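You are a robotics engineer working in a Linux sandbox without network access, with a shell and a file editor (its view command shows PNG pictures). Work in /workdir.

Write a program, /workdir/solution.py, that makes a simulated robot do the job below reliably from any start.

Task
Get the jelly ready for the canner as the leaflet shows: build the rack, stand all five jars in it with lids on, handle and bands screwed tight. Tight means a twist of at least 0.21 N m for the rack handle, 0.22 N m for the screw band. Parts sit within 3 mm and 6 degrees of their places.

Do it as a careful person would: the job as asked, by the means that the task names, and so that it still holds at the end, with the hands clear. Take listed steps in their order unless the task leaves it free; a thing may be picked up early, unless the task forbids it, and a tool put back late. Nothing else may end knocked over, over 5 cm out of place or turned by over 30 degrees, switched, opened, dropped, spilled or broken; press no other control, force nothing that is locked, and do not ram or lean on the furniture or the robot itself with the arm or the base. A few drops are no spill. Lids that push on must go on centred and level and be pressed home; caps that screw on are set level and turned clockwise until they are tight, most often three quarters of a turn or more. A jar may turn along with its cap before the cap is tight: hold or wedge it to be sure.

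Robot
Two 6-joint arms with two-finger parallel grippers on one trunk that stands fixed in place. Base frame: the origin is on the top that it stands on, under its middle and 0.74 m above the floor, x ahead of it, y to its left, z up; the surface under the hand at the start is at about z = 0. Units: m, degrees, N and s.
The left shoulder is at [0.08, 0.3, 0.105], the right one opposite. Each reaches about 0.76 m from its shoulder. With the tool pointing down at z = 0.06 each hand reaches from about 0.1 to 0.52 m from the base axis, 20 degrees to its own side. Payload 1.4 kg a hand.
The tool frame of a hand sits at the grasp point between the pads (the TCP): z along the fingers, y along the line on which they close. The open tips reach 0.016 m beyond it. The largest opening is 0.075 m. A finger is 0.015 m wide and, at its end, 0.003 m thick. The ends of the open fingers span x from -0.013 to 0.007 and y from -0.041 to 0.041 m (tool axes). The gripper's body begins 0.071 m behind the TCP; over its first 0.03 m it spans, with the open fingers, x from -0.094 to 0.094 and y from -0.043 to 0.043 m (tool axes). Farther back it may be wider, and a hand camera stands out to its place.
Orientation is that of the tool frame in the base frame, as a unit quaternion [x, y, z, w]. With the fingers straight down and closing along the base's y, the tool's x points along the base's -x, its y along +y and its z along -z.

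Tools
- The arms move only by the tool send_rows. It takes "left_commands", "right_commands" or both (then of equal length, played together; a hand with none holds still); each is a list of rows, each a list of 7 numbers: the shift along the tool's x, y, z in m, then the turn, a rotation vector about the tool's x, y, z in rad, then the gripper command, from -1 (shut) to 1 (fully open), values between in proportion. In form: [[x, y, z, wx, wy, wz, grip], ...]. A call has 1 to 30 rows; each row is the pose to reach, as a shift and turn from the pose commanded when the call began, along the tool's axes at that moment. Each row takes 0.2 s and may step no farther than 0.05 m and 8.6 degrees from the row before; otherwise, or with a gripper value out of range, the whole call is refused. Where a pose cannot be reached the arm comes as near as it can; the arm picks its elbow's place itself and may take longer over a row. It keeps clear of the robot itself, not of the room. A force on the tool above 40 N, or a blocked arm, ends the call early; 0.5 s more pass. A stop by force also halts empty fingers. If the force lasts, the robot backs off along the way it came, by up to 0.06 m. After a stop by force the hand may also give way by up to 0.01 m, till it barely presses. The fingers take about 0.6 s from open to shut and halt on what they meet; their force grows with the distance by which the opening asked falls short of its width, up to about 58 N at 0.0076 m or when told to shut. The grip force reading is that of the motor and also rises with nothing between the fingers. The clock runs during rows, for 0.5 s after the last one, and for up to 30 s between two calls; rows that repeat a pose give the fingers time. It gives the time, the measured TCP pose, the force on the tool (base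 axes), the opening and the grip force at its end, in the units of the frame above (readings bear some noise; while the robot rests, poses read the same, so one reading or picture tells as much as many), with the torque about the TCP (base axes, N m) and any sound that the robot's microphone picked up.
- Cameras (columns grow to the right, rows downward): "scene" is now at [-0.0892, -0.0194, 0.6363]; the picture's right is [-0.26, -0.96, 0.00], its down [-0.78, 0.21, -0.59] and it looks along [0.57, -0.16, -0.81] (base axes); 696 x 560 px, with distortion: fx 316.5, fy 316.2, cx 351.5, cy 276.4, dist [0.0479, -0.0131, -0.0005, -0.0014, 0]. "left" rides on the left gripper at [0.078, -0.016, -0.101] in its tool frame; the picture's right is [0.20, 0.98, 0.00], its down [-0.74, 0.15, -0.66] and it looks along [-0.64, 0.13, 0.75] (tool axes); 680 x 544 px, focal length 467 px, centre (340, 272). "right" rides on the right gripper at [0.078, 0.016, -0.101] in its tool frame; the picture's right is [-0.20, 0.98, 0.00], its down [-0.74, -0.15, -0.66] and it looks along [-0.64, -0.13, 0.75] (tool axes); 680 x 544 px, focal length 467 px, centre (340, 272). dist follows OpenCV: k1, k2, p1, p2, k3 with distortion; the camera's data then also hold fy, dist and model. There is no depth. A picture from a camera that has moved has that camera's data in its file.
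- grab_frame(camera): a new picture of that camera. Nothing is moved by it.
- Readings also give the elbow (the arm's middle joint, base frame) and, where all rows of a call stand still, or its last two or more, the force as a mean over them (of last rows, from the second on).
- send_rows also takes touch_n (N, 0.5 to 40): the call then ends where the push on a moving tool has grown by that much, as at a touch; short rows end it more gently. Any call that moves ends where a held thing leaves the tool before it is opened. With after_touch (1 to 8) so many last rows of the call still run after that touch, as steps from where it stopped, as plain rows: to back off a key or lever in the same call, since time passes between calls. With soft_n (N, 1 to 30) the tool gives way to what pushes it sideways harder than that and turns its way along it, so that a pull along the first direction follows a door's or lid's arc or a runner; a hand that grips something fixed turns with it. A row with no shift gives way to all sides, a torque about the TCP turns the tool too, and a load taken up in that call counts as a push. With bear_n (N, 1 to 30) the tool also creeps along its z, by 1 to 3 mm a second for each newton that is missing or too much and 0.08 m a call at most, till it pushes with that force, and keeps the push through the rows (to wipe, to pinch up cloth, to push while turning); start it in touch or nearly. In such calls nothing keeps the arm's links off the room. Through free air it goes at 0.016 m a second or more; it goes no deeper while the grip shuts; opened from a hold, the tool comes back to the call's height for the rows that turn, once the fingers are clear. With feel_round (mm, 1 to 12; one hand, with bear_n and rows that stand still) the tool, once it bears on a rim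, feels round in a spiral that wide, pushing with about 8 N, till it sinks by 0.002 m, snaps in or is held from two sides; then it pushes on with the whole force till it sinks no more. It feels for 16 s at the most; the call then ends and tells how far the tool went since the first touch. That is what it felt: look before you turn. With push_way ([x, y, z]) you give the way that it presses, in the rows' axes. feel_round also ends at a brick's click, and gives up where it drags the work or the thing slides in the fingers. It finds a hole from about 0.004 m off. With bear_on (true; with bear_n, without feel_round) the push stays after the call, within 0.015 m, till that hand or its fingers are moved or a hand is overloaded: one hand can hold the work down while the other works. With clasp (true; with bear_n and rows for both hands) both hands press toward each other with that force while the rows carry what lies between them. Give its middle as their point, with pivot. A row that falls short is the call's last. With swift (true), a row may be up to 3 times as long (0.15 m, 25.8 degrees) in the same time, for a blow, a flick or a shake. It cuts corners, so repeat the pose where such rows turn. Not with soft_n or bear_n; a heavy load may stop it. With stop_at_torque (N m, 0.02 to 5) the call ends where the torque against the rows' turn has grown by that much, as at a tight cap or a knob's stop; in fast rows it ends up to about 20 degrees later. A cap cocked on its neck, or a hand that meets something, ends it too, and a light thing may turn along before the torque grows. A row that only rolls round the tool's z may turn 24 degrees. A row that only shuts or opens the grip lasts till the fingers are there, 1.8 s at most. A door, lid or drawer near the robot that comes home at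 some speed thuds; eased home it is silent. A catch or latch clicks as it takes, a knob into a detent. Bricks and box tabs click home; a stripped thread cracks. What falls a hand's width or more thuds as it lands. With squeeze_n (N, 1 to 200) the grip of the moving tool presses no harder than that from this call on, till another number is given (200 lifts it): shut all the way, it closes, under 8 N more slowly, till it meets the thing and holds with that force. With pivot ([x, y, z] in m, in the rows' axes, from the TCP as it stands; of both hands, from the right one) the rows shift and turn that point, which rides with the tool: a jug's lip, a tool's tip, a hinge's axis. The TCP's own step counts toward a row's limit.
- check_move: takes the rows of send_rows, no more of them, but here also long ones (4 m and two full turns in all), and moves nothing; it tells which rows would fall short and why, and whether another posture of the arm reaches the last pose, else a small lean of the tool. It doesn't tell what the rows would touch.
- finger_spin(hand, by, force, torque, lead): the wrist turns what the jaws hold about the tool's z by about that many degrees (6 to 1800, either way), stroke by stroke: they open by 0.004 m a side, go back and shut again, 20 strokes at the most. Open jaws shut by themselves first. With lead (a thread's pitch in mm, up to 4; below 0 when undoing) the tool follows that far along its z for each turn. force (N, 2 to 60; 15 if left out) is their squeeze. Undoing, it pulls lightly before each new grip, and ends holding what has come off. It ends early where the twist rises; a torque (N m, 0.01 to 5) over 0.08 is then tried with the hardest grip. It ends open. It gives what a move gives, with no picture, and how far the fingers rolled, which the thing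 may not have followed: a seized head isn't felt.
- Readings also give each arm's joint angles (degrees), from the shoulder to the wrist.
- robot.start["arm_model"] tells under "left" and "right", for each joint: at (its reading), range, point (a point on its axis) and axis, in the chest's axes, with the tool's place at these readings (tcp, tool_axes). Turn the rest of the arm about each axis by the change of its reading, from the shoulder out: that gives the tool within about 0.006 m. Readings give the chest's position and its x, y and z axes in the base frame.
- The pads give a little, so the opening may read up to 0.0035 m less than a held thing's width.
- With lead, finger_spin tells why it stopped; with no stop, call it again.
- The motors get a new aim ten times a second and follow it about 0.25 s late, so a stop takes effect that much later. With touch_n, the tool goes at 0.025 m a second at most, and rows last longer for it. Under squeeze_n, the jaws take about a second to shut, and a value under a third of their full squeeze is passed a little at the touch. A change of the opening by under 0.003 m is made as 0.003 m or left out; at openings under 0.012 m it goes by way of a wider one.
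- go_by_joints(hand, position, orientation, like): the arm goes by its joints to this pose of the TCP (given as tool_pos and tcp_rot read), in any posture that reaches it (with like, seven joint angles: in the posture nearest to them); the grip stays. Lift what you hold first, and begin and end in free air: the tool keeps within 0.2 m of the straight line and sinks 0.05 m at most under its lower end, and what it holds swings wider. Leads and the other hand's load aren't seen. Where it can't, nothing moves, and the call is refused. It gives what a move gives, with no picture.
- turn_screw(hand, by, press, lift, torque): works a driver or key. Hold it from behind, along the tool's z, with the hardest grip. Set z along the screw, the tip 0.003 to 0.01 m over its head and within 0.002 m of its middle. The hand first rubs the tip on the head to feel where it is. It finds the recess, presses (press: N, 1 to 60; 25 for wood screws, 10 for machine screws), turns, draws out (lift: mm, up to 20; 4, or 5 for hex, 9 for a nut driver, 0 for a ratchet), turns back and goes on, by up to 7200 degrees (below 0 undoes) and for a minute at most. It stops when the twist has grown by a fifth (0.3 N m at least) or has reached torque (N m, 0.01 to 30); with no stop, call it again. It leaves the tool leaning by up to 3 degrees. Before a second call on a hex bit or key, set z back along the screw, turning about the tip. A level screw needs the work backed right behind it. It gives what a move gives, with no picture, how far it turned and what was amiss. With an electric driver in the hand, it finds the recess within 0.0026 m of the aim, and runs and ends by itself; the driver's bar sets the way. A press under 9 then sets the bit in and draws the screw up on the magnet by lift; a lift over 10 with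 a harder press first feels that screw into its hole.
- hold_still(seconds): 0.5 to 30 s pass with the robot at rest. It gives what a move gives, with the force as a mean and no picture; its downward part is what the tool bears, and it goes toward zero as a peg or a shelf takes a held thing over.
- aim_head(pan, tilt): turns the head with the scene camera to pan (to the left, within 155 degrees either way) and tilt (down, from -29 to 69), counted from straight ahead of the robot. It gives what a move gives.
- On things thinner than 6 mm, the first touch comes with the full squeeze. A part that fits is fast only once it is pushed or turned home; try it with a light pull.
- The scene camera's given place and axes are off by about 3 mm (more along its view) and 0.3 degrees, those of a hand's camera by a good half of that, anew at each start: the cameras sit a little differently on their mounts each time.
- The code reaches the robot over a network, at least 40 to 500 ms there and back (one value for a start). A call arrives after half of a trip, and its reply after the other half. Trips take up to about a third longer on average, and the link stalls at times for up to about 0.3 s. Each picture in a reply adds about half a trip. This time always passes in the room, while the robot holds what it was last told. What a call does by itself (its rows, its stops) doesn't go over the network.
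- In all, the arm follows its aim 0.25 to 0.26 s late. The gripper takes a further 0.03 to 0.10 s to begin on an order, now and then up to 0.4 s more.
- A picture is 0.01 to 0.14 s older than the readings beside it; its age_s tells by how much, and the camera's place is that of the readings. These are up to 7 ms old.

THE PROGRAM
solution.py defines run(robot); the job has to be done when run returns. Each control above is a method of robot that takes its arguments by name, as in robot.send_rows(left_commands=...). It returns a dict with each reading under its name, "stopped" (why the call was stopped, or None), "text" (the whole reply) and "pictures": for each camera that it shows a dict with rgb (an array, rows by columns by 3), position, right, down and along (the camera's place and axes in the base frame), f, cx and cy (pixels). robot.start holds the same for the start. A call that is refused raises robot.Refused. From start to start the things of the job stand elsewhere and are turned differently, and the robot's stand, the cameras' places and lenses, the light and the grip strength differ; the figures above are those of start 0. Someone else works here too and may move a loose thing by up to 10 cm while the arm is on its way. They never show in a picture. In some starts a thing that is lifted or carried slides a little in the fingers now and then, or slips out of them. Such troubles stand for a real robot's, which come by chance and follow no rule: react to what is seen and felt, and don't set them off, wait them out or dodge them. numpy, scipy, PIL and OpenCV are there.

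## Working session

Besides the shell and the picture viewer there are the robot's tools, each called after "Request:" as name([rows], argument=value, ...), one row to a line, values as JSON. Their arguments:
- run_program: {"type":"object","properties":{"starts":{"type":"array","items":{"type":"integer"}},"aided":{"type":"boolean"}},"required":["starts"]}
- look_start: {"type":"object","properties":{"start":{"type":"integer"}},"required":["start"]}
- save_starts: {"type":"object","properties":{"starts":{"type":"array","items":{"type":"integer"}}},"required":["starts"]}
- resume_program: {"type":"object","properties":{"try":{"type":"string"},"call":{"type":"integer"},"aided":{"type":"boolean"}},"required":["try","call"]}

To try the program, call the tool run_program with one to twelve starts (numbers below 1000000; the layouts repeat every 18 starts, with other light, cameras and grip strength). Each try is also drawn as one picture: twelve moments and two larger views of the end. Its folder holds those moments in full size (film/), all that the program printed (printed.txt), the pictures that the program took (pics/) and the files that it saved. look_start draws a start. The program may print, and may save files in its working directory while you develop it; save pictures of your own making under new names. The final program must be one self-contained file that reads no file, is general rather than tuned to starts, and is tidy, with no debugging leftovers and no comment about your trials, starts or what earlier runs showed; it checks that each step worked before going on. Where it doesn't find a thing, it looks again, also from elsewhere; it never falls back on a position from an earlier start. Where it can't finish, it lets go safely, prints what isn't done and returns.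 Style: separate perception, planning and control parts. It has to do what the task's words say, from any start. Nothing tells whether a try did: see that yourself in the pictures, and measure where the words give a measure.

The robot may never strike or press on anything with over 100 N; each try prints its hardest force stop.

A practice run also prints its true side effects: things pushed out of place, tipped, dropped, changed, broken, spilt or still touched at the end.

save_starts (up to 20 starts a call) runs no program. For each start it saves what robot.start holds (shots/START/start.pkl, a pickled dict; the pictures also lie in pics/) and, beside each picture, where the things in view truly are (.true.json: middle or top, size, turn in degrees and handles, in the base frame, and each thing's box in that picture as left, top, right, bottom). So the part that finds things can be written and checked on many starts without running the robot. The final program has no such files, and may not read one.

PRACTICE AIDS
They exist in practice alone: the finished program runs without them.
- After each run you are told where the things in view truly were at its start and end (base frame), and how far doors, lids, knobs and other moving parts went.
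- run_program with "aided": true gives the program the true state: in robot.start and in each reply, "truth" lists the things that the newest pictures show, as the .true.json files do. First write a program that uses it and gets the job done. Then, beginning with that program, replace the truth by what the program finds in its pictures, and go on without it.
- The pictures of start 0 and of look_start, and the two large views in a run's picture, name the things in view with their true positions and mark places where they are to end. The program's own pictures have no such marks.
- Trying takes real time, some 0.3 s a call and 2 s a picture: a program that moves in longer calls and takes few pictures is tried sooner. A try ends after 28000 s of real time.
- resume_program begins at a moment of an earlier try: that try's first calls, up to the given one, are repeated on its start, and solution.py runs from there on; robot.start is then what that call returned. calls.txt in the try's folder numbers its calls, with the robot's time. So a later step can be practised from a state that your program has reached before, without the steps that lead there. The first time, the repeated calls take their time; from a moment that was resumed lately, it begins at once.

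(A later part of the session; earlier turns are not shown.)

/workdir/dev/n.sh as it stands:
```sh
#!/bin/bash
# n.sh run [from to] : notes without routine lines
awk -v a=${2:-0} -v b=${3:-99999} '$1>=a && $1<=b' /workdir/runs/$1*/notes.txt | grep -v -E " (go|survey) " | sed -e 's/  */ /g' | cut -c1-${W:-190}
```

Request:
run_program(starts=[128,129,130,131,132,133,134,135,136,137,138,139], aided=true)

```text
start 128: the program ran to its end; ended at 2402 s after 1375 calls; force stops 0; side effects: none; picture: runs/046_start128/film.png
truly, at the start (base frame, m): canning rack plate middle [0.345, -0.128, 0.026], turned -2.0 degrees; rack spacer middle [0.394, -0.289, 0.021], turned 89.0 degrees; jar divider middle [0.396, -0.416, 0.015], turned -90.0 degrees; small jelly jar middle [0.472, 0.253, 0.039], turned -90.0 degrees; flat jar lid middle [0.397, 0.077, 0.019], turned -90.0 degrees; small jelly jar middle [0.472, 0.165, 0.039], turned -90.0 degrees; flat jar lid middle [0.322, 0.253, 0.019], turned -90.0 degrees; small jelly jar middle [0.472, 0.077, 0.039], turned -90.0 degrees; flat jar lid middle [0.322, 0.165, 0.019], turned -90.0 degrees; small jelly jar middle [0.397, 0.253, 0.039], turned -90.0 degrees; flat jar lid middle [0.322, 0.077, 0.019], turned -90.0 degrees; small jelly jar middle [0.397, 0.165, 0.039], turned -90.0 degrees; flat jar lid middle [0.247, 0.253, 0.019], turned -90.0 degrees; rack handle middle [0.476, -0.528, 0.064], turned -90.0 degrees; screw band middle [0.199, 0.17, 0.012], turned 175.0 degrees; screw band middle [0.15, 0.085, 0.007], turned -103.0 degrees
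truly, at the end (base frame, m): canning rack plate middle [0.344, -0.128, 0.026], turned -3.0 degrees; rack spacer middle [0.343, -0.128, 0.019], turned 118.0 degrees; jar divider middle [0.35, -0.126, 0.039], turned -75.0 degrees; small jelly jar middle [0.379, -0.185, 0.037], turned 85.0 degrees; flat jar lid middle [0.301, -0.179, 0.067], turned -157.0 degrees; small jelly jar middle [0.408, -0.112, 0.037], turned 9.0 degrees; flat jar lid middle [0.408, -0.112, 0.067], turned 118.0 degrees; small jelly jar middle [0.301, -0.178, 0.037], turned -121.0 degrees; flat jar lid middle [0.284, -0.104, 0.067], turned 41.0 degrees; small jelly jar middle [0.347, -0.061, 0.037], turned 27.0 degrees; flat jar lid middle [0.347, -0.062, 0.067], turned -158.0 degrees; small jelly jar middle [0.284, -0.104, 0.037], turned 135.0 degrees; flat jar lid middle [0.378, -0.185, 0.067], turned -113.0 degrees; rack handle middle [0.344, -0.128, 0.102], turned -44.0 degrees; screw band middle [0.301, -0.178, 0.064], turned -8.0 degrees; screw band middle [0.408, -0.112, 0.064], turned -32.0 degrees
Setback: the fingers missed the jar.
Setback: the fingers missed the jar.
The rack is built and all five jars are sealed.
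t=2402 calls=1375 pics=267 real=3906 cpu=173

start 129: the program ran to its end; ended at 1737 s after 808 calls; force stops 0; side effects: none; picture: runs/046_start129/film.png
truly, at the start (base frame, m): canning rack plate middle [0.369, 0.19, 0.026], turned -97.0 degrees; rack spacer middle [0.398, 0.04, 0.009], turned 7.0 degrees; jar divider middle [0.406, -0.125, 0.015], turned -90.0 degrees; small jelly jar middle [0.504, 0.559, 0.039], turned 153.0 degrees; flat jar lid middle [0.397, 0.377, 0.019], turned -90.0 degrees; small jelly jar middle [0.491, 0.462, 0.039], turned 77.0 degrees; flat jar lid middle [0.322, 0.553, 0.019], turned -90.0 degrees; small jelly jar middle [0.472, 0.377, 0.039], turned -90.0 degrees; flat jar lid middle [0.322, 0.465, 0.019], turned -90.0 degrees; small jelly jar middle [0.397, 0.553, 0.039], turned -90.0 degrees; flat jar lid middle [0.322, 0.377, 0.019], turned -90.0 degrees; small jelly jar middle [0.397, 0.465, 0.039], turned -90.0 degrees; flat jar lid middle [0.247, 0.553, 0.019], turned -90.0 degrees; rack handle middle [0.486, -0.237, 0.064], turned -90.0 degrees; screw band middle [0.047, 0.472, 0.007], turned 93.0 degrees; screw band middle [0.173, 0.366, 0.007], turned 87.0 degrees
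truly, at the end (base frame, m): canning rack plate middle [0.37, 0.19, 0.026], turned -97.0 degrees; rack spacer middle [0.37, 0.19, 0.019], turned -101.0 degrees; jar divider middle [0.373, 0.196, 0.039], turned -26.0 degrees; small jelly jar middle [0.504, 0.559, 0.039], turned 153.0 degrees; flat jar lid middle [0.397, 0.377, 0.019], turned -90.0 degrees; small jelly jar middle [0.491, 0.462, 0.039], turned 77.0 degrees; flat jar lid middle [0.322, 0.553, 0.019], turned -90.0 degrees; small jelly jar middle [0.472, 0.377, 0.039], turned -90.0 degrees; flat jar lid middle [0.322, 0.465, 0.019], turned -90.0 degrees; small jelly jar middle [0.397, 0.553, 0.039], turned -90.0 degrees; flat jar lid middle [0.322, 0.377, 0.019], turned -90.0 degrees; small jelly jar middle [0.397, 0.465, 0.039], turned -90.0 degrees; flat jar lid middle [0.247, 0.553, 0.019], turned -90.0 degrees; rack handle middle [0.364, 0.241, 0.038], turned 31.0 degrees; screw band middle [0.047, 0.472, 0.007], turned 93.0 degrees; screw band middle [0.173, 0.366, 0.007], turned 87.0 degrees
Setback: the left arm was stopped: stopped in row 2 (left hand): the held thing left the tool; the commanded pose is now the measured one.
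Setback: the handle is not where it was.
Setback: the handle is not where it was.
Setback: no handle is within reach.
Setback: no handle is within reach.
Setback: no handle is within reach.
Setback: no handle is within reach.
Setback: no handle is within reach.
Setback: no handle is within reach.
Setback: no handle is within reach.
Setback: no handle is within reach.
Setback: no handle is within reach.
Not done: 1 handle(s) not in the rack; 5 jar(s) not in the rack; 5 lid(s) not in the rack; 5 band(s) not in the rack.
t=1737 calls=808 pics=334 real=1790 cpu=210

start 130: the program ran to its end; ended at 3063 s after 1446 calls; force stops 0; side effects: none; picture: runs/046_start130/film.png
truly, at the start (base frame, m): canning rack plate middle [0.356, -0.132, 0.026], turned -90.0 degrees; rack spacer middle [0.498, -0.215, 0.013], turned -44.0 degrees; jar divider middle [0.406, -0.425, 0.015], turned -90.0 degrees; small jelly jar middle [0.497, 0.236, 0.039], turned 167.0 degrees; flat jar lid middle [0.404, 0.059, 0.019], turned -88.0 degrees; small jelly jar middle [0.494, 0.114, 0.039], turned -90.0 degrees; flat jar lid middle [0.324, 0.232, 0.019], turned -88.0 degrees; small jelly jar middle [0.487, 0.036, 0.039], turned 109.0 degrees; flat jar lid middle [0.326, 0.144, 0.019], turned -88.0 degrees; small jelly jar middle [0.399, 0.235, 0.039], turned -88.0 degrees; flat jar lid middle [0.329, 0.056, 0.019], turned -88.0 degrees; small jelly jar middle [0.417, 0.132, 0.039], turned 177.0 degrees; flat jar lid middle [0.249, 0.23, 0.019], turned -88.0 degrees; screw band middle [0.094, 0.027, 0.007], turned -166.0 degrees; screw band middle [0.064, 0.156, 0.007], turned 142.0 degrees; screw band middle [0.254, -0.302, 0.015], turned -34.0 degrees
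truly, at the end (base frame, m): canning rack plate middle [0.354, -0.127, 0.026], turned -99.0 degrees; rack spacer middle [0.355, -0.128, 0.019], turned -30.0 degrees; jar divider middle [0.358, -0.122, 0.039], turned -27.0 degrees; small jelly jar middle [0.366, -0.192, 0.037], turned -22.0 degrees; flat jar lid middle [0.366, -0.193, 0.067], turned 14.0 degrees; small jelly jar middle [0.385, -0.069, 0.037], turned 175.0 degrees; flat jar lid middle [0.324, 0.232, 0.019], turned -88.0 degrees; small jelly jar middle [0.464, -0.002, 0.036], turned 174.0 degrees; flat jar lid middle [0.234, -0.101, 0.065], turned -159.0 degrees; small jelly jar middle [0.308, -0.08, 0.037], turned 121.0 degrees; flat jar lid middle [0.309, -0.081, 0.067], turned 146.0 degrees; small jelly jar middle [0.239, -0.102, 0.035], turned 145.0 degrees; flat jar lid middle [0.385, -0.07, 0.067], turned -11.0 degrees; rack handle middle [0.354, -0.127, 0.102], turned 146.0 degrees; screw band middle [0.385, -0.069, 0.064], turned -63.0 degrees; screw band middle [0.064, 0.156, 0.007], turned 142.0 degrees
Setback: the right arm was stopped: stopped in row 4 (right hand): the held thing left the tool; the commanded pose is now the measured one.
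Setback: the fingers missed the jar.
Setback: the right arm was stopped: stopped in row 5 (right hand): the held thing left the tool; the commanded pose is now the measured one.
Setback: the jar is not where it was.
Setback: the jar is not where it was.
Setback: the jar is not where it was.
Setback: the jar is not where it was.
Setback: the jar is not where it was.
Setback: the jar is not where it was.
Setback: the lid doesn't sit well.
Setback: the lid doesn't sit well.
Setback: the lid doesn't sit well.
Setback: the lid doesn't sit well.
Setback: the right arm was stopped: stopped in row 8 (right hand): the held thing left the tool; the commanded pose is now the measured one.
Setback: no sealed jar is within reach.
CAP ['1 jar(s) not in the rack', '1 lid(s) not in the rack', '1 band(s) not in the rack', '1 sealed jar(s) not in the rack']
t=3062 calls=1446 pics=338 real=4383 cpu=434

start 131: the program ran to its end; ended at 1947 s after 1167 calls; force stops 0; side effects: none; picture: runs/046_start131/film.png
truly, at the start (base frame, m): canning rack plate middle [0.358, 0.164, 0.026], turned -84.0 degrees; rack spacer middle [0.502, 0.064, 0.013], turned 107.0 degrees; jar divider middle [0.406, -0.125, 0.015], turned -90.0 degrees; small jelly jar middle [0.509, 0.556, 0.039], turned -12.0 degrees; flat jar lid middle [0.397, 0.377, 0.019], turned -90.0 degrees; small jelly jar middle [0.486, 0.449, 0.039], turned -169.0 degrees; flat jar lid middle [0.322, 0.553, 0.019], turned -90.0 degrees; small jelly jar middle [0.493, 0.348, 0.039], turned -43.0 degrees; flat jar lid middle [0.322, 0.465, 0.019], turned -90.0 degrees; small jelly jar middle [0.397, 0.553, 0.039], turned -90.0 degrees; flat jar lid middle [0.322, 0.377, 0.019], turned -90.0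 degrees; small jelly jar middle [0.389, 0.438, 0.039], turned 179.0 degrees; flat jar lid middle [0.247, 0.553, 0.019], turned -90.0 degrees; rack handle middle [0.335, -0.258, 0.016], turned -133.0 degrees; screw band middle [0.061, 0.549, 0.007], turned 25.0 degrees; screw band middle [0.238, 0.333, 0.015], turned 34.0 degrees
truly, at the end (base frame, m): canning rack plate middle [0.359, 0.166, 0.026], turned -85.0 degrees; rack spacer middle [0.359, 0.167, 0.019], turned 81.0 degrees; jar divider middle [0.365, 0.166, 0.039], turned -86.0 degrees; small jelly jar middle [0.302, 0.202, 0.037], turned -86.0 degrees; flat jar lid middle [0.384, 0.103, 0.067], turned 113.0 degrees; small jelly jar middle [0.383, 0.104, 0.037], turned 53.0 degrees; flat jar lid middle [0.424, 0.172, 0.067], turned -37.0 degrees; small jelly jar middle [0.424, 0.171, 0.037], turned -53.0 degrees; flat jar lid middle [0.374, 0.232, 0.067], turned -147.0 degrees; small jelly jar middle [0.309, 0.122, 0.037], turned -93.0 degrees; flat jar lid middle [0.309, 0.122, 0.067], turned 165.0 degrees; small jelly jar middle [0.375, 0.231, 0.037], turned -131.0 degrees; flat jar lid middle [0.303, 0.202, 0.067], turned -69.0 degrees; rack handle middle [0.359, 0.166, 0.102], turned -31.0 degrees; screw band middle [0.383, 0.104, 0.064], turned 69.0 degrees; screw band middle [0.375, 0.231, 0.064], turned -89.0 degrees
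Setback: the lid doesn't sit well.
The rack is built and all five jars are sealed.
t=1947 calls=1167 pics=234 real=3272 cpu=162

start 132: the program ran to its end; ended at 3307 s after 1786 calls; force stops 0; side effects: jr lid1 is still touched; picture: runs/046_start132/film.png
truly, at the start (base frame, m): canning rack plate middle [0.385, -0.144, 0.026], turned 3.0 degrees; rack spacer middle [0.365, -0.265, 0.009], turned 2.0 degrees; jar divider middle [0.406, -0.425, 0.015], turned -90.0 degrees; small jelly jar middle [0.506, 0.262, 0.039], turned -103.0 degrees; flat jar lid middle [0.397, 0.077, 0.019], turned -90.0 degrees; small jelly jar middle [0.523, 0.179, 0.036], turned 20.0 degrees; flat jar lid middle [0.322, 0.253, 0.019], turned -90.0 degrees; small jelly jar middle [0.484, 0.038, 0.039], turned -143.0 degrees; flat jar lid middle [0.322, 0.165, 0.019], turned -90.0 degrees; small jelly jar middle [0.388, 0.252, 0.039], turned -164.0 degrees; flat jar lid middle [0.322, 0.077, 0.019], turned -90.0 degrees; small jelly jar middle [0.435, 0.145, 0.039], turned -89.0 degrees; flat jar lid middle [0.247, 0.253, 0.019], turned -90.0 degrees; rack handle middle [0.474, -0.557, 0.021], turned 179.0 degrees; screw band middle [0.256, 0.087, 0.015], turned -7.0 degrees; screw band middle [0.137, 0.122, 0.007], turned 86.0 degrees
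truly, at the end (base frame, m): canning rack plate middle [0.374, -0.119, 0.026], turned 12.0 degrees; rack spacer middle [0.374, -0.119, 0.019], turned 128.0 degrees; jar divider middle [0.38, -0.116, 0.039], turned -60.0 degrees; small jelly jar middle [0.424, -0.164, 0.037], turned 53.0 degrees; flat jar lid middle [0.309, -0.113, 0.067], turned -126.0 degrees; small jelly jar middle [0.348, -0.18, 0.037], turned 161.0 degrees; flat jar lid middle [0.433, -0.088, 0.077], turned 179.0 degrees; small jelly jar middle [0.361, -0.055, 0.037], turned 158.0 degrees; flat jar lid middle [0.347, -0.179, 0.067], turned -136.0 degrees; small jelly jar middle [0.432, -0.088, 0.037], turned 46.0 degrees; flat jar lid middle [0.432, -0.088, 0.068], turned -116.0 degrees; small jelly jar middle [0.309, -0.113, 0.037], turned -120.0 degrees; flat jar lid middle [0.424, -0.164, 0.067], turned -175.0 degrees; rack handle middle [0.374, -0.119, 0.102], turned -64.0 degrees; screw band middle [0.348, -0.18, 0.064], turned 5.0 degrees; screw band middle [0.309, -0.113, 0.064], turned 70.0 degrees
Setback: the right arm finds no free way.
Setback: the divider doesn't sit well.
Setback: the left arm finds no free way.
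Setback: a pose is out of the left arm's reach.
Setback: the jar is not where it was.
Setback: the lid doesn't sit well.
Setback: the lid has slipped.
Setback: the lid is not where it was.
Setback: the lid doesn't go into its place.
Setback: the lid is not where it was.
Setback: the lid is not where it was.
Setback: the hand doesn't get to the band.
Setback: the lid doesn't sit well.
Setback: the lid doesn't sit well.
Setback: the lid has swivelled in the fingers.
CAP ['1 lid(s) not in the rack', '1 band(s) not in the rack']
t=3307 calls=1786 pics=424 real=4782 cpu=382

start 133: the program ran to its end; ended at 2239 s after 1314 calls; force stops 0; side effects: none; picture: runs/046_start133/film.png
truly, at the start (base frame, m): canning rack plate middle [0.303, -0.18, 0.026], turned 105.0 degrees; rack spacer middle [0.5, -0.215, 0.013], turned -22.0 degrees; jar divider middle [0.406, -0.475, 0.015], turned -90.0 degrees; small jelly jar middle [0.472, 0.203, 0.039], turned -90.0 degrees; flat jar lid middle [0.397, 0.027, 0.019], turned -90.0 degrees; small jelly jar middle [0.524, 0.118, 0.036], turned -106.0 degrees; flat jar lid middle [0.322, 0.203, 0.019], turned -90.0 degrees; small jelly jar middle [0.484, -0.074, 0.031], turned 70.0 degrees; flat jar lid middle [0.322, 0.115, 0.019], turned -90.0 degrees; small jelly jar middle [0.397, 0.203, 0.039], turned -90.0 degrees; flat jar lid middle [0.322, 0.027, 0.019], turned -90.0 degrees; small jelly jar middle [0.397, 0.115, 0.039], turned -90.0 degrees; flat jar lid middle [0.247, 0.203, 0.019], turned -90.0 degrees; screw band middle [0.149, 0.153, 0.007], turned -24.0 degrees; screw band middle [0.205, 0.024, 0.013], turned -78.0 degrees; screw band middle [0.145, -0.412, 0.007], turned 9.0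 degrees
truly, at the end (base frame, m): canning rack plate middle [0.302, -0.181, 0.026], turned 104.0 degrees; rack spacer middle [0.302, -0.182, 0.019], turned 0.0 degrees; jar divider middle [0.306, -0.177, 0.039], turned -41.0 degrees; small jelly jar middle [0.365, -0.208, 0.037], turned 130.0 degrees; flat jar lid middle [0.268, -0.124, 0.067], turned -65.0 degrees; small jelly jar middle [0.346, -0.131, 0.037], turned 122.0 degrees; flat jar lid middle [0.236, -0.197, 0.067], turned 96.0 degrees; small jelly jar middle [0.297, -0.248, 0.037], turned 177.0 degrees; flat jar lid middle [0.298, -0.248, 0.067], turned -26.0 degrees; small jelly jar middle [0.269, -0.124, 0.037], turned -159.0 degrees; flat jar lid middle [0.346, -0.131, 0.067], turned -165.0 degrees; small jelly jar middle [0.236, -0.196, 0.037], turned 143.0 degrees; rack handle middle [0.302, -0.181, 0.102], turned -53.0 degrees; screw band middle [0.236, -0.196, 0.064], turned -15.0 degrees; screw band middle [0.269, -0.124, 0.064], turned -166.0 degrees; screw band middle [0.297, -0.248, 0.064], turned -119.0 degrees
Setback: the jar is not where it was.
Setback: the lid doesn't sit well.
Setback: the right arm was stopped: stopped in row 6 (right hand): the held thing left the tool; the commanded pose is now the measured one.
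The rack is built and all five jars are sealed.
t=2239 calls=1314 pics=262 real=3661 cpu=203

start 134: the program ran to its end; ended at 2906 s after 1452 calls; force stops 0; side effects: none; picture: runs/046_start134/film.png
truly, at the start (base frame, m): canning rack plate middle [0.345, 0.257, 0.026], turned -93.0 degrees; rack spacer middle [0.504, 0.241, 0.013], turned -130.0 degrees; jar divider middle [0.393, 0.016, 0.015], turned -100.0 degrees; small jelly jar middle [0.472, 0.653, 0.039], turned -90.0 degrees; flat jar lid middle [0.397, 0.477, 0.019], turned -90.0 degrees; small jelly jar middle [0.472, 0.565, 0.039], turned -90.0 degrees; flat jar lid middle [0.322, 0.653, 0.019], turned -90.0 degrees; small jelly jar middle [0.497, 0.396, 0.031], turned -101.0 degrees; flat jar lid middle [0.322, 0.565, 0.019], turned -90.0 degrees; small jelly jar middle [0.397, 0.653, 0.039], turned -90.0 degrees; flat jar lid middle [0.322, 0.477, 0.019], turned -90.0 degrees; small jelly jar middle [0.397, 0.565, 0.039], turned -90.0 degrees; flat jar lid middle [0.247, 0.653, 0.019], turned -90.0 degrees; rack handle middle [0.495, -0.14, 0.064], turned -87.0 degrees; screw band middle [0.13, 0.478, 0.007], turned -138.0 degrees; screw band middle [0.236, 0.441, 0.015], turned -131.0 degrees
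truly, at the end (base frame, m): canning rack plate middle [0.338, 0.265, 0.026], turned -91.0 degrees; jar divider middle [0.345, 0.265, 0.039], turned -91.0 degrees; small jelly jar middle [0.47, 0.651, 0.039], turned -90.0 degrees; flat jar lid middle [0.358, 0.203, 0.067], turned -161.0 degrees; flat jar lid middle [0.302, 0.145, 0.002], turned 60.0 degrees; small jelly jar middle [0.284, 0.306, 0.037], turned 168.0 degrees; small jelly jar middle [0.358, 0.203, 0.037], turned -166.0 degrees; screw band middle [0.13, 0.478, 0.007], turned -138.0 degrees; screw band middle [0.358, 0.203, 0.064], turned 58.0 degrees; screw band middle [0.13, 0.052, 0.007], turned 53.0 degrees; green parts board middle [0.364, -0.034, 0.01], turned -87.0 degrees; leaflet middle [0.64, 0.27, 0.133], turned -90.0 degrees; scrap tray middle [0.37, -0.265, 0.023], turned -90.0 degrees
Setback: the divider doesn't sit well.
Setback: the left arm was stopped: stopped in row 4 (left hand): the held thing left the tool; the commanded pose is now the measured one.
Setback: the jar is not where it was.
Setback: the jar is not where it was.
Setback: the lid or its place doesn't show.
Setback: the lid or its place doesn't show.
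Setback: the lid or its place doesn't show.
Setback: the lid or its place doesn't show.
Setback: the lid or its place doesn't show.
Setback: the lid or its place doesn't show.
Setback: the left arm was stopped: stopped in row 6 (left hand): the held thing left the tool; the commanded pose is now the measured one.
Setback: the lid or its place doesn't show.
Setback: the lid or its place doesn't show.
Setback: the left arm was stopped: stopped in row 1 (left hand): the held thing left the tool; the commanded pose is now the measured one.
Setback: the lid lies otherwise than it seemed to.
CAP ['1 lid(s) not in the rack', '2 band(s) not in the rack']
t=2905 calls=1452 pics=339 real=4110 cpu=330

start 135: the program ran to its end; ended at 3023 s after 1572 calls; force stops 0; side effects: none; picture: runs/046_start135/film.png
truly, at the start (base frame, m): canning rack plate middle [0.303, -0.149, 0.026], turned -80.0 degrees; rack spacer middle [0.456, -0.262, 0.009], turned -5.0 degrees; jar divider middle [0.406, -0.425, 0.015], turned -90.0 degrees; small jelly jar middle [0.469, 0.273, 0.039], turned -79.0 degrees; flat jar lid middle [0.397, 0.077, 0.019], turned -90.0 degrees; small jelly jar middle [0.526, 0.159, 0.036], turned -31.0 degrees; flat jar lid middle [0.322, 0.253, 0.019], turned -90.0 degrees; small jelly jar middle [0.474, -0.036, 0.031], turned 99.0 degrees; flat jar lid middle [0.322, 0.165, 0.019], turned -90.0 degrees; small jelly jar middle [0.397, 0.253, 0.039], turned -90.0 degrees; flat jar lid middle [0.322, 0.077, 0.019], turned -90.0 degrees; small jelly jar middle [0.397, 0.165, 0.039], turned -90.0 degrees; flat jar lid middle [0.247, 0.253, 0.019], turned -90.0 degrees; rack handle middle [0.332, -0.557, 0.018], turned -153.0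 degrees; screw band middle [0.103, 0.109, 0.007], turned -139.0 degrees; screw band middle [0.203, 0.034, 0.011], turned -82.0 degrees
truly, at the end (base frame, m): canning rack plate middle [0.291, -0.117, 0.026], turned -94.0 degrees; rack spacer middle [0.292, -0.117, 0.019], turned -24.0 degrees; jar divider middle [0.294, -0.111, 0.039], turned -22.0 degrees; small jelly jar middle [0.331, -0.314, 0.039], turned -153.0 degrees; flat jar lid middle [0.331, -0.314, 0.07], turned -95.0 degrees; small jelly jar middle [0.309, -0.18, 0.037], turned 132.0 degrees; flat jar lid middle [0.359, -0.122, 0.067], turned 155.0 degrees; small jelly jar middle [0.359, -0.121, 0.037], turned 45.0 degrees; flat jar lid middle [0.242, -0.074, 0.067], turned -57.0 degrees; small jelly jar middle [0.317, -0.057, 0.037], turned -12.0 degrees; flat jar lid middle [0.317, -0.058, 0.067], turned -161.0 degrees; small jelly jar middle [0.243, -0.074, 0.037], turned -39.0 degrees; flat jar lid middle [0.31, -0.179, 0.067], turned -144.0 degrees; rack handle middle [0.291, -0.117, 0.102], turned 163.0 degrees; screw band middle [0.243, -0.074, 0.064], turned 4.0 degrees; screw band middle [0.309, -0.18, 0.064], turned -8.0 degrees
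Setback: the right arm was stopped: stopped in row 9 (right hand): the held thing left the tool; the commanded pose is now the measured one.
Setback: the jar is not where it was.
Setback: the left arm finds no free way.
Setback: the fingers missed the jar.
Setback: the right arm was stopped: stopped in row 7 (right hand): the held thing left the tool; the commanded pose is now the measured one.
Setback: the lid doesn't sit well.
Setback: the right arm was stopped: stopped in row 12 (right hand): the held thing left the tool; the commanded pose is now the measured one.
Setback: the hand doesn't get to the band.
Setback: the band doesn't sit well.
Setback: the band or its place doesn't show.
Setback: the band is not where it was.
Setback: the band is not where it was.
Setback: the band is not where it was.
Setback: the band is not where it was.
Setback: the band is not where it was.
CAP ['1 band(s) not in the rack']
t=3023 calls=1572 pics=354 real=4706 cpu=407

start 136: the program ran to its end; ended at 247 s after 113 calls; force stops 0; side effects: none; picture: runs/046_start136/film.png
truly, at the start (base frame, m): canning rack plate middle [0.382, -0.161, 0.026], turned -93.0 degrees; rack spacer middle [0.439, -0.304, 0.013], turned 128.0 degrees; jar divider middle [0.406, -0.475, 0.015], turned -90.0 degrees; small jelly jar middle [0.472, 0.203, 0.039], turned -90.0 degrees; flat jar lid middle [0.397, 0.027, 0.019], turned -90.0 degrees; small jelly jar middle [0.488, 0.087, 0.039], turned -66.0 degrees; flat jar lid middle [0.322, 0.203, 0.019], turned -90.0 degrees; small jelly jar middle [0.488, -0.004, 0.039], turned -159.0 degrees; flat jar lid middle [0.322, 0.115, 0.019], turned -90.0 degrees; small jelly jar middle [0.397, 0.203, 0.039],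 turned -90.0 degrees; flat jar lid middle [0.322, 0.027, 0.019], turned -90.0 degrees; small jelly jar middle [0.397, 0.115, 0.039], turned -90.0 degrees; flat jar lid middle [0.247, 0.203, 0.019], turned -90.0 degrees; rack handle middle [0.39, -0.629, 0.013], turned -91.0 degrees; screw band middle [0.045, 0.137, 0.007], turned 159.0 degrees; screw band middle [0.123, 0.035, 0.007], turned 126.0 degrees
truly, at the end (base frame, m): canning rack plate middle [0.382, -0.161, 0.026], turned -93.0 degrees; rack spacer middle [0.439, -0.304, 0.013], turned 128.0 degrees; jar divider middle [0.406, -0.475, 0.015], turned -90.0 degrees; small jelly jar middle [0.472, 0.203, 0.039], turned -90.0 degrees; flat jar lid middle [0.397, 0.027, 0.019], turned -90.0 degrees; small jelly jar middle [0.488, 0.087, 0.039], turned -66.0 degrees; flat jar lid middle [0.322, 0.203, 0.019], turned -90.0 degrees; small jelly jar middle [0.488, -0.004, 0.039], turned -159.0 degrees; flat jar lid middle [0.322, 0.115, 0.019], turned -90.0 degrees; small jelly jar middle [0.397, 0.203, 0.039], turned -90.0 degrees; flat jar lid middle [0.322, 0.027, 0.019], turned -90.0 degrees; small jelly jar middle [0.397, 0.115, 0.039], turned -90.0 degrees; flat jar lid middle [0.247, 0.203, 0.019], turned -90.0 degrees; rack handle middle [0.39, -0.629, 0.013], turned -91.0 degrees; screw band middle [0.045, 0.137, 0.007], turned 159.0 degrees; screw band middle [0.123, 0.035, 0.007], turned 126.0 degrees
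Setback: the left hand's camera doesn't show the plate and the fingers well enough.
Setback: the left hand's camera doesn't show the plate and the fingers well enough.
Setback: the left hand's camera doesn't show the plate and the fingers well enough.
Setback: the left hand's camera doesn't show the plate and the fingers well enough.
Setback: the left hand's camera doesn't show the plate and the fingers well enough.
Setback: the left hand's camera doesn't show the plate and the fingers well enough.
Not done: 1 spacer(s) not in the rack; 1 divider(s) not in the rack; 1 handle(s) not in the rack; 5 jar(s) not in the rack; 5 lid(s) not in the rack; 5 band(s) not in the rack.
t=246 calls=113 pics=49 real=244 cpu=16

start 137: the program ran to its end; ended at 2397 s after 1195 calls; force stops 0; side effects: none; picture: runs/046_start137/film.png
truly, at the start (base frame, m): canning rack plate middle [0.347, -0.164, 0.026], turned -94.0 degrees; rack spacer middle [0.471, -0.304, 0.013], turned -176.0 degrees; jar divider middle [0.406, -0.475, 0.015], turned -90.0 degrees; small jelly jar middle [0.472, 0.203, 0.039], turned -90.0 degrees; flat jar lid middle [0.397, 0.027, 0.019], turned -90.0 degrees; small jelly jar middle [0.505, 0.107, 0.039], turned -84.0 degrees; flat jar lid middle [0.322, 0.203, 0.019], turned -90.0 degrees; small jelly jar middle [0.502, 0.017, 0.039], turned 89.0 degrees; flat jar lid middle [0.322, 0.115, 0.019], turned -90.0 degrees; small jelly jar middle [0.397, 0.203, 0.039], turned -90.0 degrees; flat jar lid middle [0.322, 0.027, 0.019], turned -90.0 degrees; small jelly jar middle [0.397, 0.115, 0.039], turned -90.0 degrees; flat jar lid middle [0.247, 0.203, 0.019], turned -90.0 degrees; rack handle middle [0.42, -0.627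, 0.013], turned -103.0 degrees; screw band middle [0.122, 0.028, 0.007], turned -136.0 degrees; screw band middle [0.252, 0.132, 0.015], turned 130.0 degrees
truly, at the end (base frame, m): canning rack plate middle [0.345, -0.164, 0.026], turned -94.0 degrees; rack spacer middle [0.345, -0.164, 0.019], turned -147.0 degrees; jar divider middle [0.348, -0.159, 0.039], turned -23.0 degrees; small jelly jar middle [0.411, -0.169, 0.037], turned 85.0 degrees; flat jar lid middle [0.412, -0.17, 0.067], turned 133.0 degrees; small jelly jar middle [0.372, -0.104, 0.037], turned 168.0 degrees; flat jar lid middle [0.361, -0.229, 0.067], turned -120.0 degrees; small jelly jar middle [0.287, -0.198, 0.037], turned 62.0 degrees; flat jar lid middle [0.297, -0.121, 0.067], turned -18.0 degrees; small jelly jar middle [0.362, -0.229, 0.037], turned -84.0 degrees; flat jar lid middle [0.372, -0.105, 0.067], turned -149.0 degrees; small jelly jar middle [0.296, -0.121, 0.037], turned -162.0 degrees; flat jar lid middle [0.287, -0.199, 0.067], turned -157.0 degrees; rack handle middle [0.345, -0.164, 0.102], turned -82.0 degrees; screw band middle [0.372, -0.104, 0.064], turned 72.0 degrees; screw band middle [0.287, -0.198, 0.064], turned -42.0 degrees
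Setback: the right arm was stopped: stopped in row 5 (right hand): the held thing left the tool; the commanded pose is now the measured one.
The rack is built and all five jars are sealed.
t=2396 calls=1195 pics=235 real=3847 cpu=165

start 138: the program ran to its end; ended at 2140 s after 1321 calls; force stops 0; side effects: none; picture: runs/046_start138/film.png
truly, at the start (base frame, m): canning rack plate middle [0.3, 0.02, 0.026], turned -90.0 degrees; rack spacer middle [0.452, 0.012, 0.013], turned 37.0 degrees; jar divider middle [0.356, -0.275, 0.015], turned -90.0 degrees; small jelly jar middle [0.422, 0.403, 0.039], turned -90.0 degrees; flat jar lid middle [0.347, 0.227, 0.019], turned -90.0 degrees; small jelly jar middle [0.422, 0.315, 0.039], turned -90.0 degrees; flat jar lid middle [0.272, 0.403, 0.019], turned -90.0 degrees; small jelly jar middle [0.435, 0.201, 0.039], turned -62.0 degrees; flat jar lid middle [0.272, 0.315, 0.019], turned -90.0 degrees; small jelly jar middle [0.347, 0.403, 0.039], turned -90.0 degrees; flat jar lid middle [0.272, 0.227, 0.019], turned -90.0 degrees; small jelly jar middle [0.347, 0.315, 0.039], turned -90.0 degrees; rack handle middle [0.421, -0.41, 0.018], turned -83.0 degrees; screw band middle [0.153, 0.278, 0.013], turned -61.0 degrees; screw band middle [0.182, 0.195, 0.015], turned 57.0 degrees; screw band middle [0.102, -0.154, 0.007], turned -113.0 degrees
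truly, at the end (base frame, m): canning rack plate middle [0.309, 0.027, 0.026], turned -101.0 degrees; rack spacer middle [0.309, 0.027, 0.019], turned -26.0 degrees; jar divider middle [0.312, 0.033, 0.039], turned -29.0 degrees; small jelly jar middle [0.318, -0.039, 0.037], turned 160.0 degrees; flat jar lid middle [0.342, 0.085, 0.067], turned -127.0 degrees; small jelly jar middle [0.373, 0.015, 0.037], turned -159.0 degrees; flat jar lid middle [0.262, 0.077, 0.067], turned 31.0 degrees; small jelly jar middle [0.262, 0.076, 0.037], turned -178.0 degrees; flat jar lid middle [0.319, -0.038, 0.067], turned 128.0 degrees; small jelly jar middle [0.342, 0.084, 0.037], turned -108.0 degrees; flat jar lid middle [0.25, -0.003, 0.067], turned 127.0 degrees; small jelly jar middle [0.25, -0.002, 0.037], turned 119.0 degrees; flat jar lid middle [0.374, 0.014, 0.067], turned 153.0 degrees; rack handle middle [0.309, 0.027, 0.102], turned -100.0 degrees; screw band middle [0.373, 0.015, 0.064], turned 26.0 degrees; screw band middle [0.25, -0.002, 0.064], turned 175.0 degrees
The rack is built and all five jars are sealed.
t=2140 calls=1321 pics=242 real=3522 cpu=156

start 139: the program ran to its end; ended at 2798 s after 1663 calls; force stops 0; side effects: none; picture: runs/046_start139/film.png
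truly, at the start (base frame, m): canning rack plate middle [0.35, -0.13, 0.026], turned -90.0 degrees; rack spacer middle [0.493, -0.05, 0.013], turned 115.0 degrees; jar divider middle [0.406, -0.425, 0.015], turned -90.0 degrees; small jelly jar middle [0.523, 0.265, 0.037], turned -10.0 degrees; flat jar lid middle [0.397, 0.077, 0.019], turned -90.0 degrees; small jelly jar middle [0.472, 0.165, 0.039], turned -90.0 degrees; flat jar lid middle [0.322, 0.253, 0.019], turned -90.0 degrees; small jelly jar middle [0.466, 0.033, 0.039], turned -5.0 degrees; flat jar lid middle [0.322, 0.165, 0.019], turned -90.0 degrees; small jelly jar middle [0.389, 0.237, 0.039], turned 161.0 degrees; flat jar lid middle [0.322, 0.077, 0.019], turned -90.0 degrees; small jelly jar middle [0.397, 0.165, 0.039], turned -90.0 degrees; flat jar lid middle [0.247, 0.253, 0.019], turned -90.0 degrees; screw band middle [0.146, 0.02, 0.007], turned -145.0 degrees; screw band middle [0.164, 0.219, 0.007], turned -147.0 degrees; screw band middle [0.247, -0.337, 0.015], turned -90.0 degrees
truly, at the end (base frame, m): canning rack plate middle [0.346, -0.121, 0.026], turned -100.0 degrees; rack spacer middle [0.347, -0.122, 0.019], turned 109.0 degrees; jar divider middle [0.35, -0.116, 0.039], turned -27.0 degrees; small jelly jar middle [0.411, -0.131, 0.037], turned 125.0 degrees; flat jar lid middle [0.36, -0.186, 0.067], turned -16.0 degrees; small jelly jar middle [0.359, -0.186, 0.037], turned 75.0 degrees; small jelly jar middle [0.287, -0.153, 0.037], turned -37.0 degrees; flat jar lid middle [0.299, -0.075, 0.067], turned 98.0 degrees; small jelly jar middle [0.298, -0.074, 0.037], turned 50.0 degrees; flat jar lid middle [0.376, -0.063, 0.067], turned 177.0 degrees; small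 jelly jar middle [0.375, -0.063, 0.037], turned 60.0 degrees; flat jar lid middle [0.288, -0.154, 0.067], turned 73.0 degrees; rack handle middle [0.346, -0.121, 0.102], turned -50.0 degrees; screw band middle [0.359, -0.186, 0.064], turned -54.0 degrees; screw band middle [0.287, -0.153, 0.064], turned 142.0 degrees; screw band middle [0.298, -0.074, 0.064], turned -114.0 degrees
Setback: the handle doesn't sit well.
Setback: the handle is not where it was.
Setback: the handle is not where it was.
Setback: the left arm finds no free way.
The rack is built and all five jars are sealed.
t=2798 calls=1663 pics=352 real=4317 cpu=246
```

```bash
cd /workdir; cp -r dev/src dev/src_046; W=170 dev/n.sh 046_start136 | head -20; echo; W=170 dev/n.sh 046_start129 | cut -c1-170 | awk 'NR>0' | grep -v survey | head -70
```

```text
 55 #23 p9 SETBACK the left hand's camera doesn't show the plate and the fingers well enough calibrate:2650 < attempt:2849
 94 #41 p17 SETBACK the left hand's camera doesn't show the plate and the fingers well enough calibrate:2650 < attempt:2849
 132 #59 p25 SETBACK the left hand's camera doesn't show the plate and the fingers well enough calibrate:2650 < attempt:2849
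 170 #77 p33 SETBACK the left hand's camera doesn't show the plate and the fingers well enough calibrate:2650 < attempt:2849
 208 #95 p41 SETBACK the left hand's camera doesn't show the plate and the fingers well enough calibrate:2650 < attempt:2849
 246 #113 p49 SETBACK the left hand's camera doesn't show the plate and the fingers well enough calibrate:2650 < attempt:2849

 75 #37 p15 calibrated errors=[0.91 0.31 0.10 0.47 0.13 0.17 0.58 0.55 0.44 0.44 0.24 0.30 0.29 0.51] moved=[1.85 0.27] T[pla -2,+2 z0 y-97 t0]
 81 #41 p18 HOP spacer left grip0 lean-45 from (404,22,10.4 t90) to None (265,-19,8.0 t0) cost 8.7 q[-30 15 32 -85 27 44]
 98 #44 p19 locate spacer fit=0.77 (402,27,10.7 t90) moved=(-1.9 5.0 0.3|-0.1 -0.0 -2.6) T[spa -3,+1 z-4 y7 t90]
 100 #46 p20 locate spacer fit=0.84 (403,27,10.3 t90) moved=(0.6 0.7 -0.4|-0.4 -0.0 0.3) T[spa -3,-0 z-4 y7 t90]
 106 #49 p20 shut width=18.10 miss=(-2.5 3.6 3.6|0.1 1.0 0.6) moved=(0.5 -5.8 -0.8|-0.2 -1.1 -0.9)
 115 #53 p21 in hand spacer fit=0.89 moved=(-1.0 -0.2 0.2|0.0 1.0 0.0)
 119 #55 p21 set down (263,-21,10.8 t2) T[spa -6,+1 z8 y-143 t1]
 123 #59 p22 HOP spacer left grip0 lean0 from (265,-19,8.0 t0) to 0 (371,188,6.0 t0) cost 0.7 q[-58 36 -12 -24 0 2]
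 131 #62 p23 locate spacer fit=0.84 (262,-20,9.5 t0) moved=(-3.1 -0.3 1.5|-0.0 0.5 -0.0) T[spa -3,+2 z8 y-143 t0]
 133 #64 p24 locate spacer fit=0.88 (262,-20,9.7 t0) moved=(0.4 -0.5 0.2|-0.3 0.2 -0.0) T[spa -3,+2 z8 y-143 t0]
 139 #67 p24 shut width=18.90 miss=(-0.1 0.4 0.7|0.1 0.1 0.0) moved=(-0.4 0.2 -0.3|0.2 0.0 -0.4)
 144 #71 p25 in hand spacer fit=0.87 moved=(0.4 0.1 -0.0|0.1 0.1 0.0)
 144 #71 p25 plate n=42 moved=(0.7 0.8 -0.2|-0.1 0.2 0.0)
 144 #71 p25 aim miss=(2.8 0.8 0.0|-0.1 -0.4 -0.2)
 146 #73 p26 in hand spacer fit=0.92 moved=(0.1 -0.0 -0.0|0.1 0.1 0.0)
 146 #73 p26 plate n=41 moved=(0.4 -0.4 -0.7|-0.1 0.2 0.0)
 146 #73 p26 aim miss=(-0.8 -0.6 0.0|0.1 -0.2 -0.0)
 152 #77 p26 trim n=4 miss=[-0.00 0.22]
 156 #78 p26 lowered sunk=6.74 off=[-0.67 0.66] T[spa -3,+3 z45 y-101 t1]
 160 #80 p26 slid above=1.23
 163 #84 p27 plate n=47 moved=(-1.5 -0.2 -0.2|-0.0 0.4 -0.3)
 163 #84 p27 racked fit=0.69 moved=(0.5 0.2 0.1|0.1 0.1 -0.0)
 163 #84 p27 SEATED spacer place=0 off=(-0.1 0.5 0.1|-0.1 0.1 -0.0) T[spa -1,+2 z6 y-101 t0] T[pla -1,+2 z0 y-97 t0]
 163 #85 p28 HOP divider left grip0 lean30 from (406,-133,8.0 t0) to 0 (371,188,32.0 t0) cost 1.7 q[-49 49 -32 -46 11 20]
 168 #88 p29 locate divider fit=0.57 (404,-127,9.3 t1) moved=(-2.1 5.8 1.3|0.0 0.5 0.4) T[div +2,+2 z8 y-90 t0]
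 171 #90 p30 locate divider fit=0.65 (404,-128,9.5 t1) moved=(0.0 -0.5 0.2|-0.6 0.0 -0.0) T[div +2,+3 z8 y-90 t0]
 175 #92 p30 shut width=23.70 miss=(-0.2 0.9 1.5|0.3 -0.1 -0.2) moved=(1.5 -2.1 0.7|-0.6 -0.2 0.4)
 182 #95 p31 in hand divider fit=0.58 moved=(1.0 0.2 -0.2|0.6 -0.2 1.3)
 182 #95 p31 plate n=24 moved=(1.9 0.4 0.2|-0.0 -0.1 0.2)
 182 #95 p31 aim miss=(5.5 -1.7 0.0|-0.4 -0.2 1.7)
 185 #97 p32 in hand divider fit=0.61 moved=(-0.4 -0.3 0.7|0.4 0.1 0.3)
 185 #97 p32 plate n=26 moved=(-0.4 -0.5 0.2|0.0 -0.0 -0.2)
 185 #97 p32 aim miss=(1.2 -0.4 0.0|0.1 -0.1 0.5)
 199 #106 p32 trim n=8 miss=[0.68 -0.70]
 202 #107 p32 lowered sunk=11.02 off=[-0.27 0.18] T[div -1,+8 z40 y-28 t2]
 204 #109 p32 slid above=-0.91
 208 #113 p33 plate n=23 moved=(-0.2 0.8 -0.2|0.0 0.1 0.2)
 208 #113 p33 racked fit=0.64 moved=(-1.4 -0.5 0.7|-0.0 -0.4 -0.7)
 208 #113 p33 SEATED divider place=0 off=(0.2 -1.5 0.7|0.4 -0.1 -0.7) T[div -0,+7 z32 y-26 t0] T[pla -2,+1 z0 y-97 t0]
 208 #114 p34 HOP handle right grip0 lean15 from (486,-240,8.2 t1) to None (355,41,0.0 t0) cost 7.2 q[ 7 32 -24 -23 -2 -2]
 234 #118 p35 locate handle fit=0.76 (485,-241,8.7 t0) moved=(-0.5 -1.0 0.6|-1.4 -0.3 0.1) T[han +0,+4 z8 y-90 t0]
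 236 #120 p36 locate handle fit=0.81 (486,-241,8.9 t0) moved=(0.6 0.3 0.2|-0.1 0.2 -0.0) T[han -0,+4 z8 y-90 t0]
 239 #122 p36 shut width=30.30 miss=(-0.3 -0.4 0.4|-0.0 -0.1 -0.0) moved=(-0.1 0.2 -3.7|-0.2 0.3 0.2)
 244 #125 p37 in hand handle fit=0.73 moved=(0.5 0.4 -0.3|-0.4 0.1 0.1)
 248 #127 p37 set down (355,41,0.7 t0) T[han -1,+4 z0 y-50 t1]
 252 #131 p38 HOP handle left grip0 lean10 from (355,41,0.0 t0) to 0 (372,189,46.0 t0) cost 0.1 q[-41 27 -15 -22 0 -1]
 272 #137 p39 locate handle fit=0.78 (358,42,0.1 t1) moved=(3.4 1.9 0.1|-0.7 -0.4 -0.0) T[han -4,+1 z0 y-50 t0]
 273 #139 p40 locate handle fit=0.78 (358,42,-0.5 t1) moved=(-0.3 -0.7 -0.6|-0.8 -0.5 0.0) T[han -4,+1 z0 y-50 t0]
 277 #141 p40 shut width=30.30 miss=(0.2 -1.0 1.1|-0.2 -0.3 -0.1) moved=(-0.1 -0.1 -0.5|0.0 0.0 0.1)
 282 #145 p41 in hand handle fit=0.41 moved=(2.8 -2.7 1.9|1.6 0.1 -0.3)
 282 #145 p41 in hand handle fit=0.45 moved=(1.7 -2.6 6.6|1.4 0.2 -0.3)
 282 #145 p41 rack fit=0.67 moved=(1.2 0.7 -0.1|0.1 0.3 0.1)
 282 #145 p41 aim miss=(3.8 10.8 0.0|2.8 0.3 0.0)
 285 #146 p41 stopped stopped in row 2 (left hand): the held thing left the tool; the commanded pose is now the measured one force=[-1.10 1.10 0.00] torque=[-0.07 0.01 0.
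 286 #148 p41 SETBACK the left arm was stopped: stopped in row 2 (left hand): the held thing left the tool; the commanded pose is now the measured one send:2056 < follow:
 294 #150 p41 HOP handle left grip0 lean15 from (374,189,46.0 t0) to 0 (374,189,46.0 t0) cost 0.2 q[-19 9 -1 -23 0 -1]
 300 #152 p42 locate handle fit=0.46 (356,194,43.7 t1) moved=(-17.9 4.5 -2.3|-0.6 -0.4 -0.0) T[han +9,+47 z0 y31 t110]
 303 #154 p43 locate handle fit=0.37 (350,194,41.1 t1) moved=(-5.8 0.5 -2.6|-0.6 -0.8 0.2) T[han +15,+46 z0 y31 t110]
 303 #154 p43 SETBACK the handle is not where it was take:2288 < install:2677 < attempt:2849
 318 #159 p45 plate n=34 moved=(-1.0 -0.8 0.2|-0.0 -0.0 -0.0)
 460 #223 p74 HOP handle left grip0 lean20 from (356,194,43.7 t0) to 0 (373,188,46.0 t0) cost 0.4 q[-20 0 10 -30 0 -1]
 463 #225 p75 locate handle fit=0.43 (335,200,42.1 t1) moved=(-21.0 6.8 -1.6|0.6 -0.8 -0.0) T[han +30,+41 z0 y31 t110]
 465 #227 p76 locate handle fit=0.29 (333,199,41.5 t0) moved=(-1.7 -1.1 -0.6|-0.1 0.1 -0.0) T[han +31,+41 z0 y31 t110]
 465 #227 p76 SETBACK the handle is not where it was take:2288 < install:2677 < attempt:2849
 609 #293 p105 SETBACK no handle is within reach install:2673 < attempt:2849
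 626 #299 p107 plate n=33 moved=(-0.1 0.6 -0.1|-0.0 0.1 0.0)
 673 #322 p118 SETBACK no handle is within reach install:2673 < attempt:2849
 811 #387 p147 SETBACK no handle is within reach install:2673 < attempt:2849
 827 #393 p149 plate n=32 moved=(0.4 -0.1 -0.1|-0.0 0.0 0.0)
 966 #457 p178 SETBACK no handle is within reach install:2673 < attempt:2849
```

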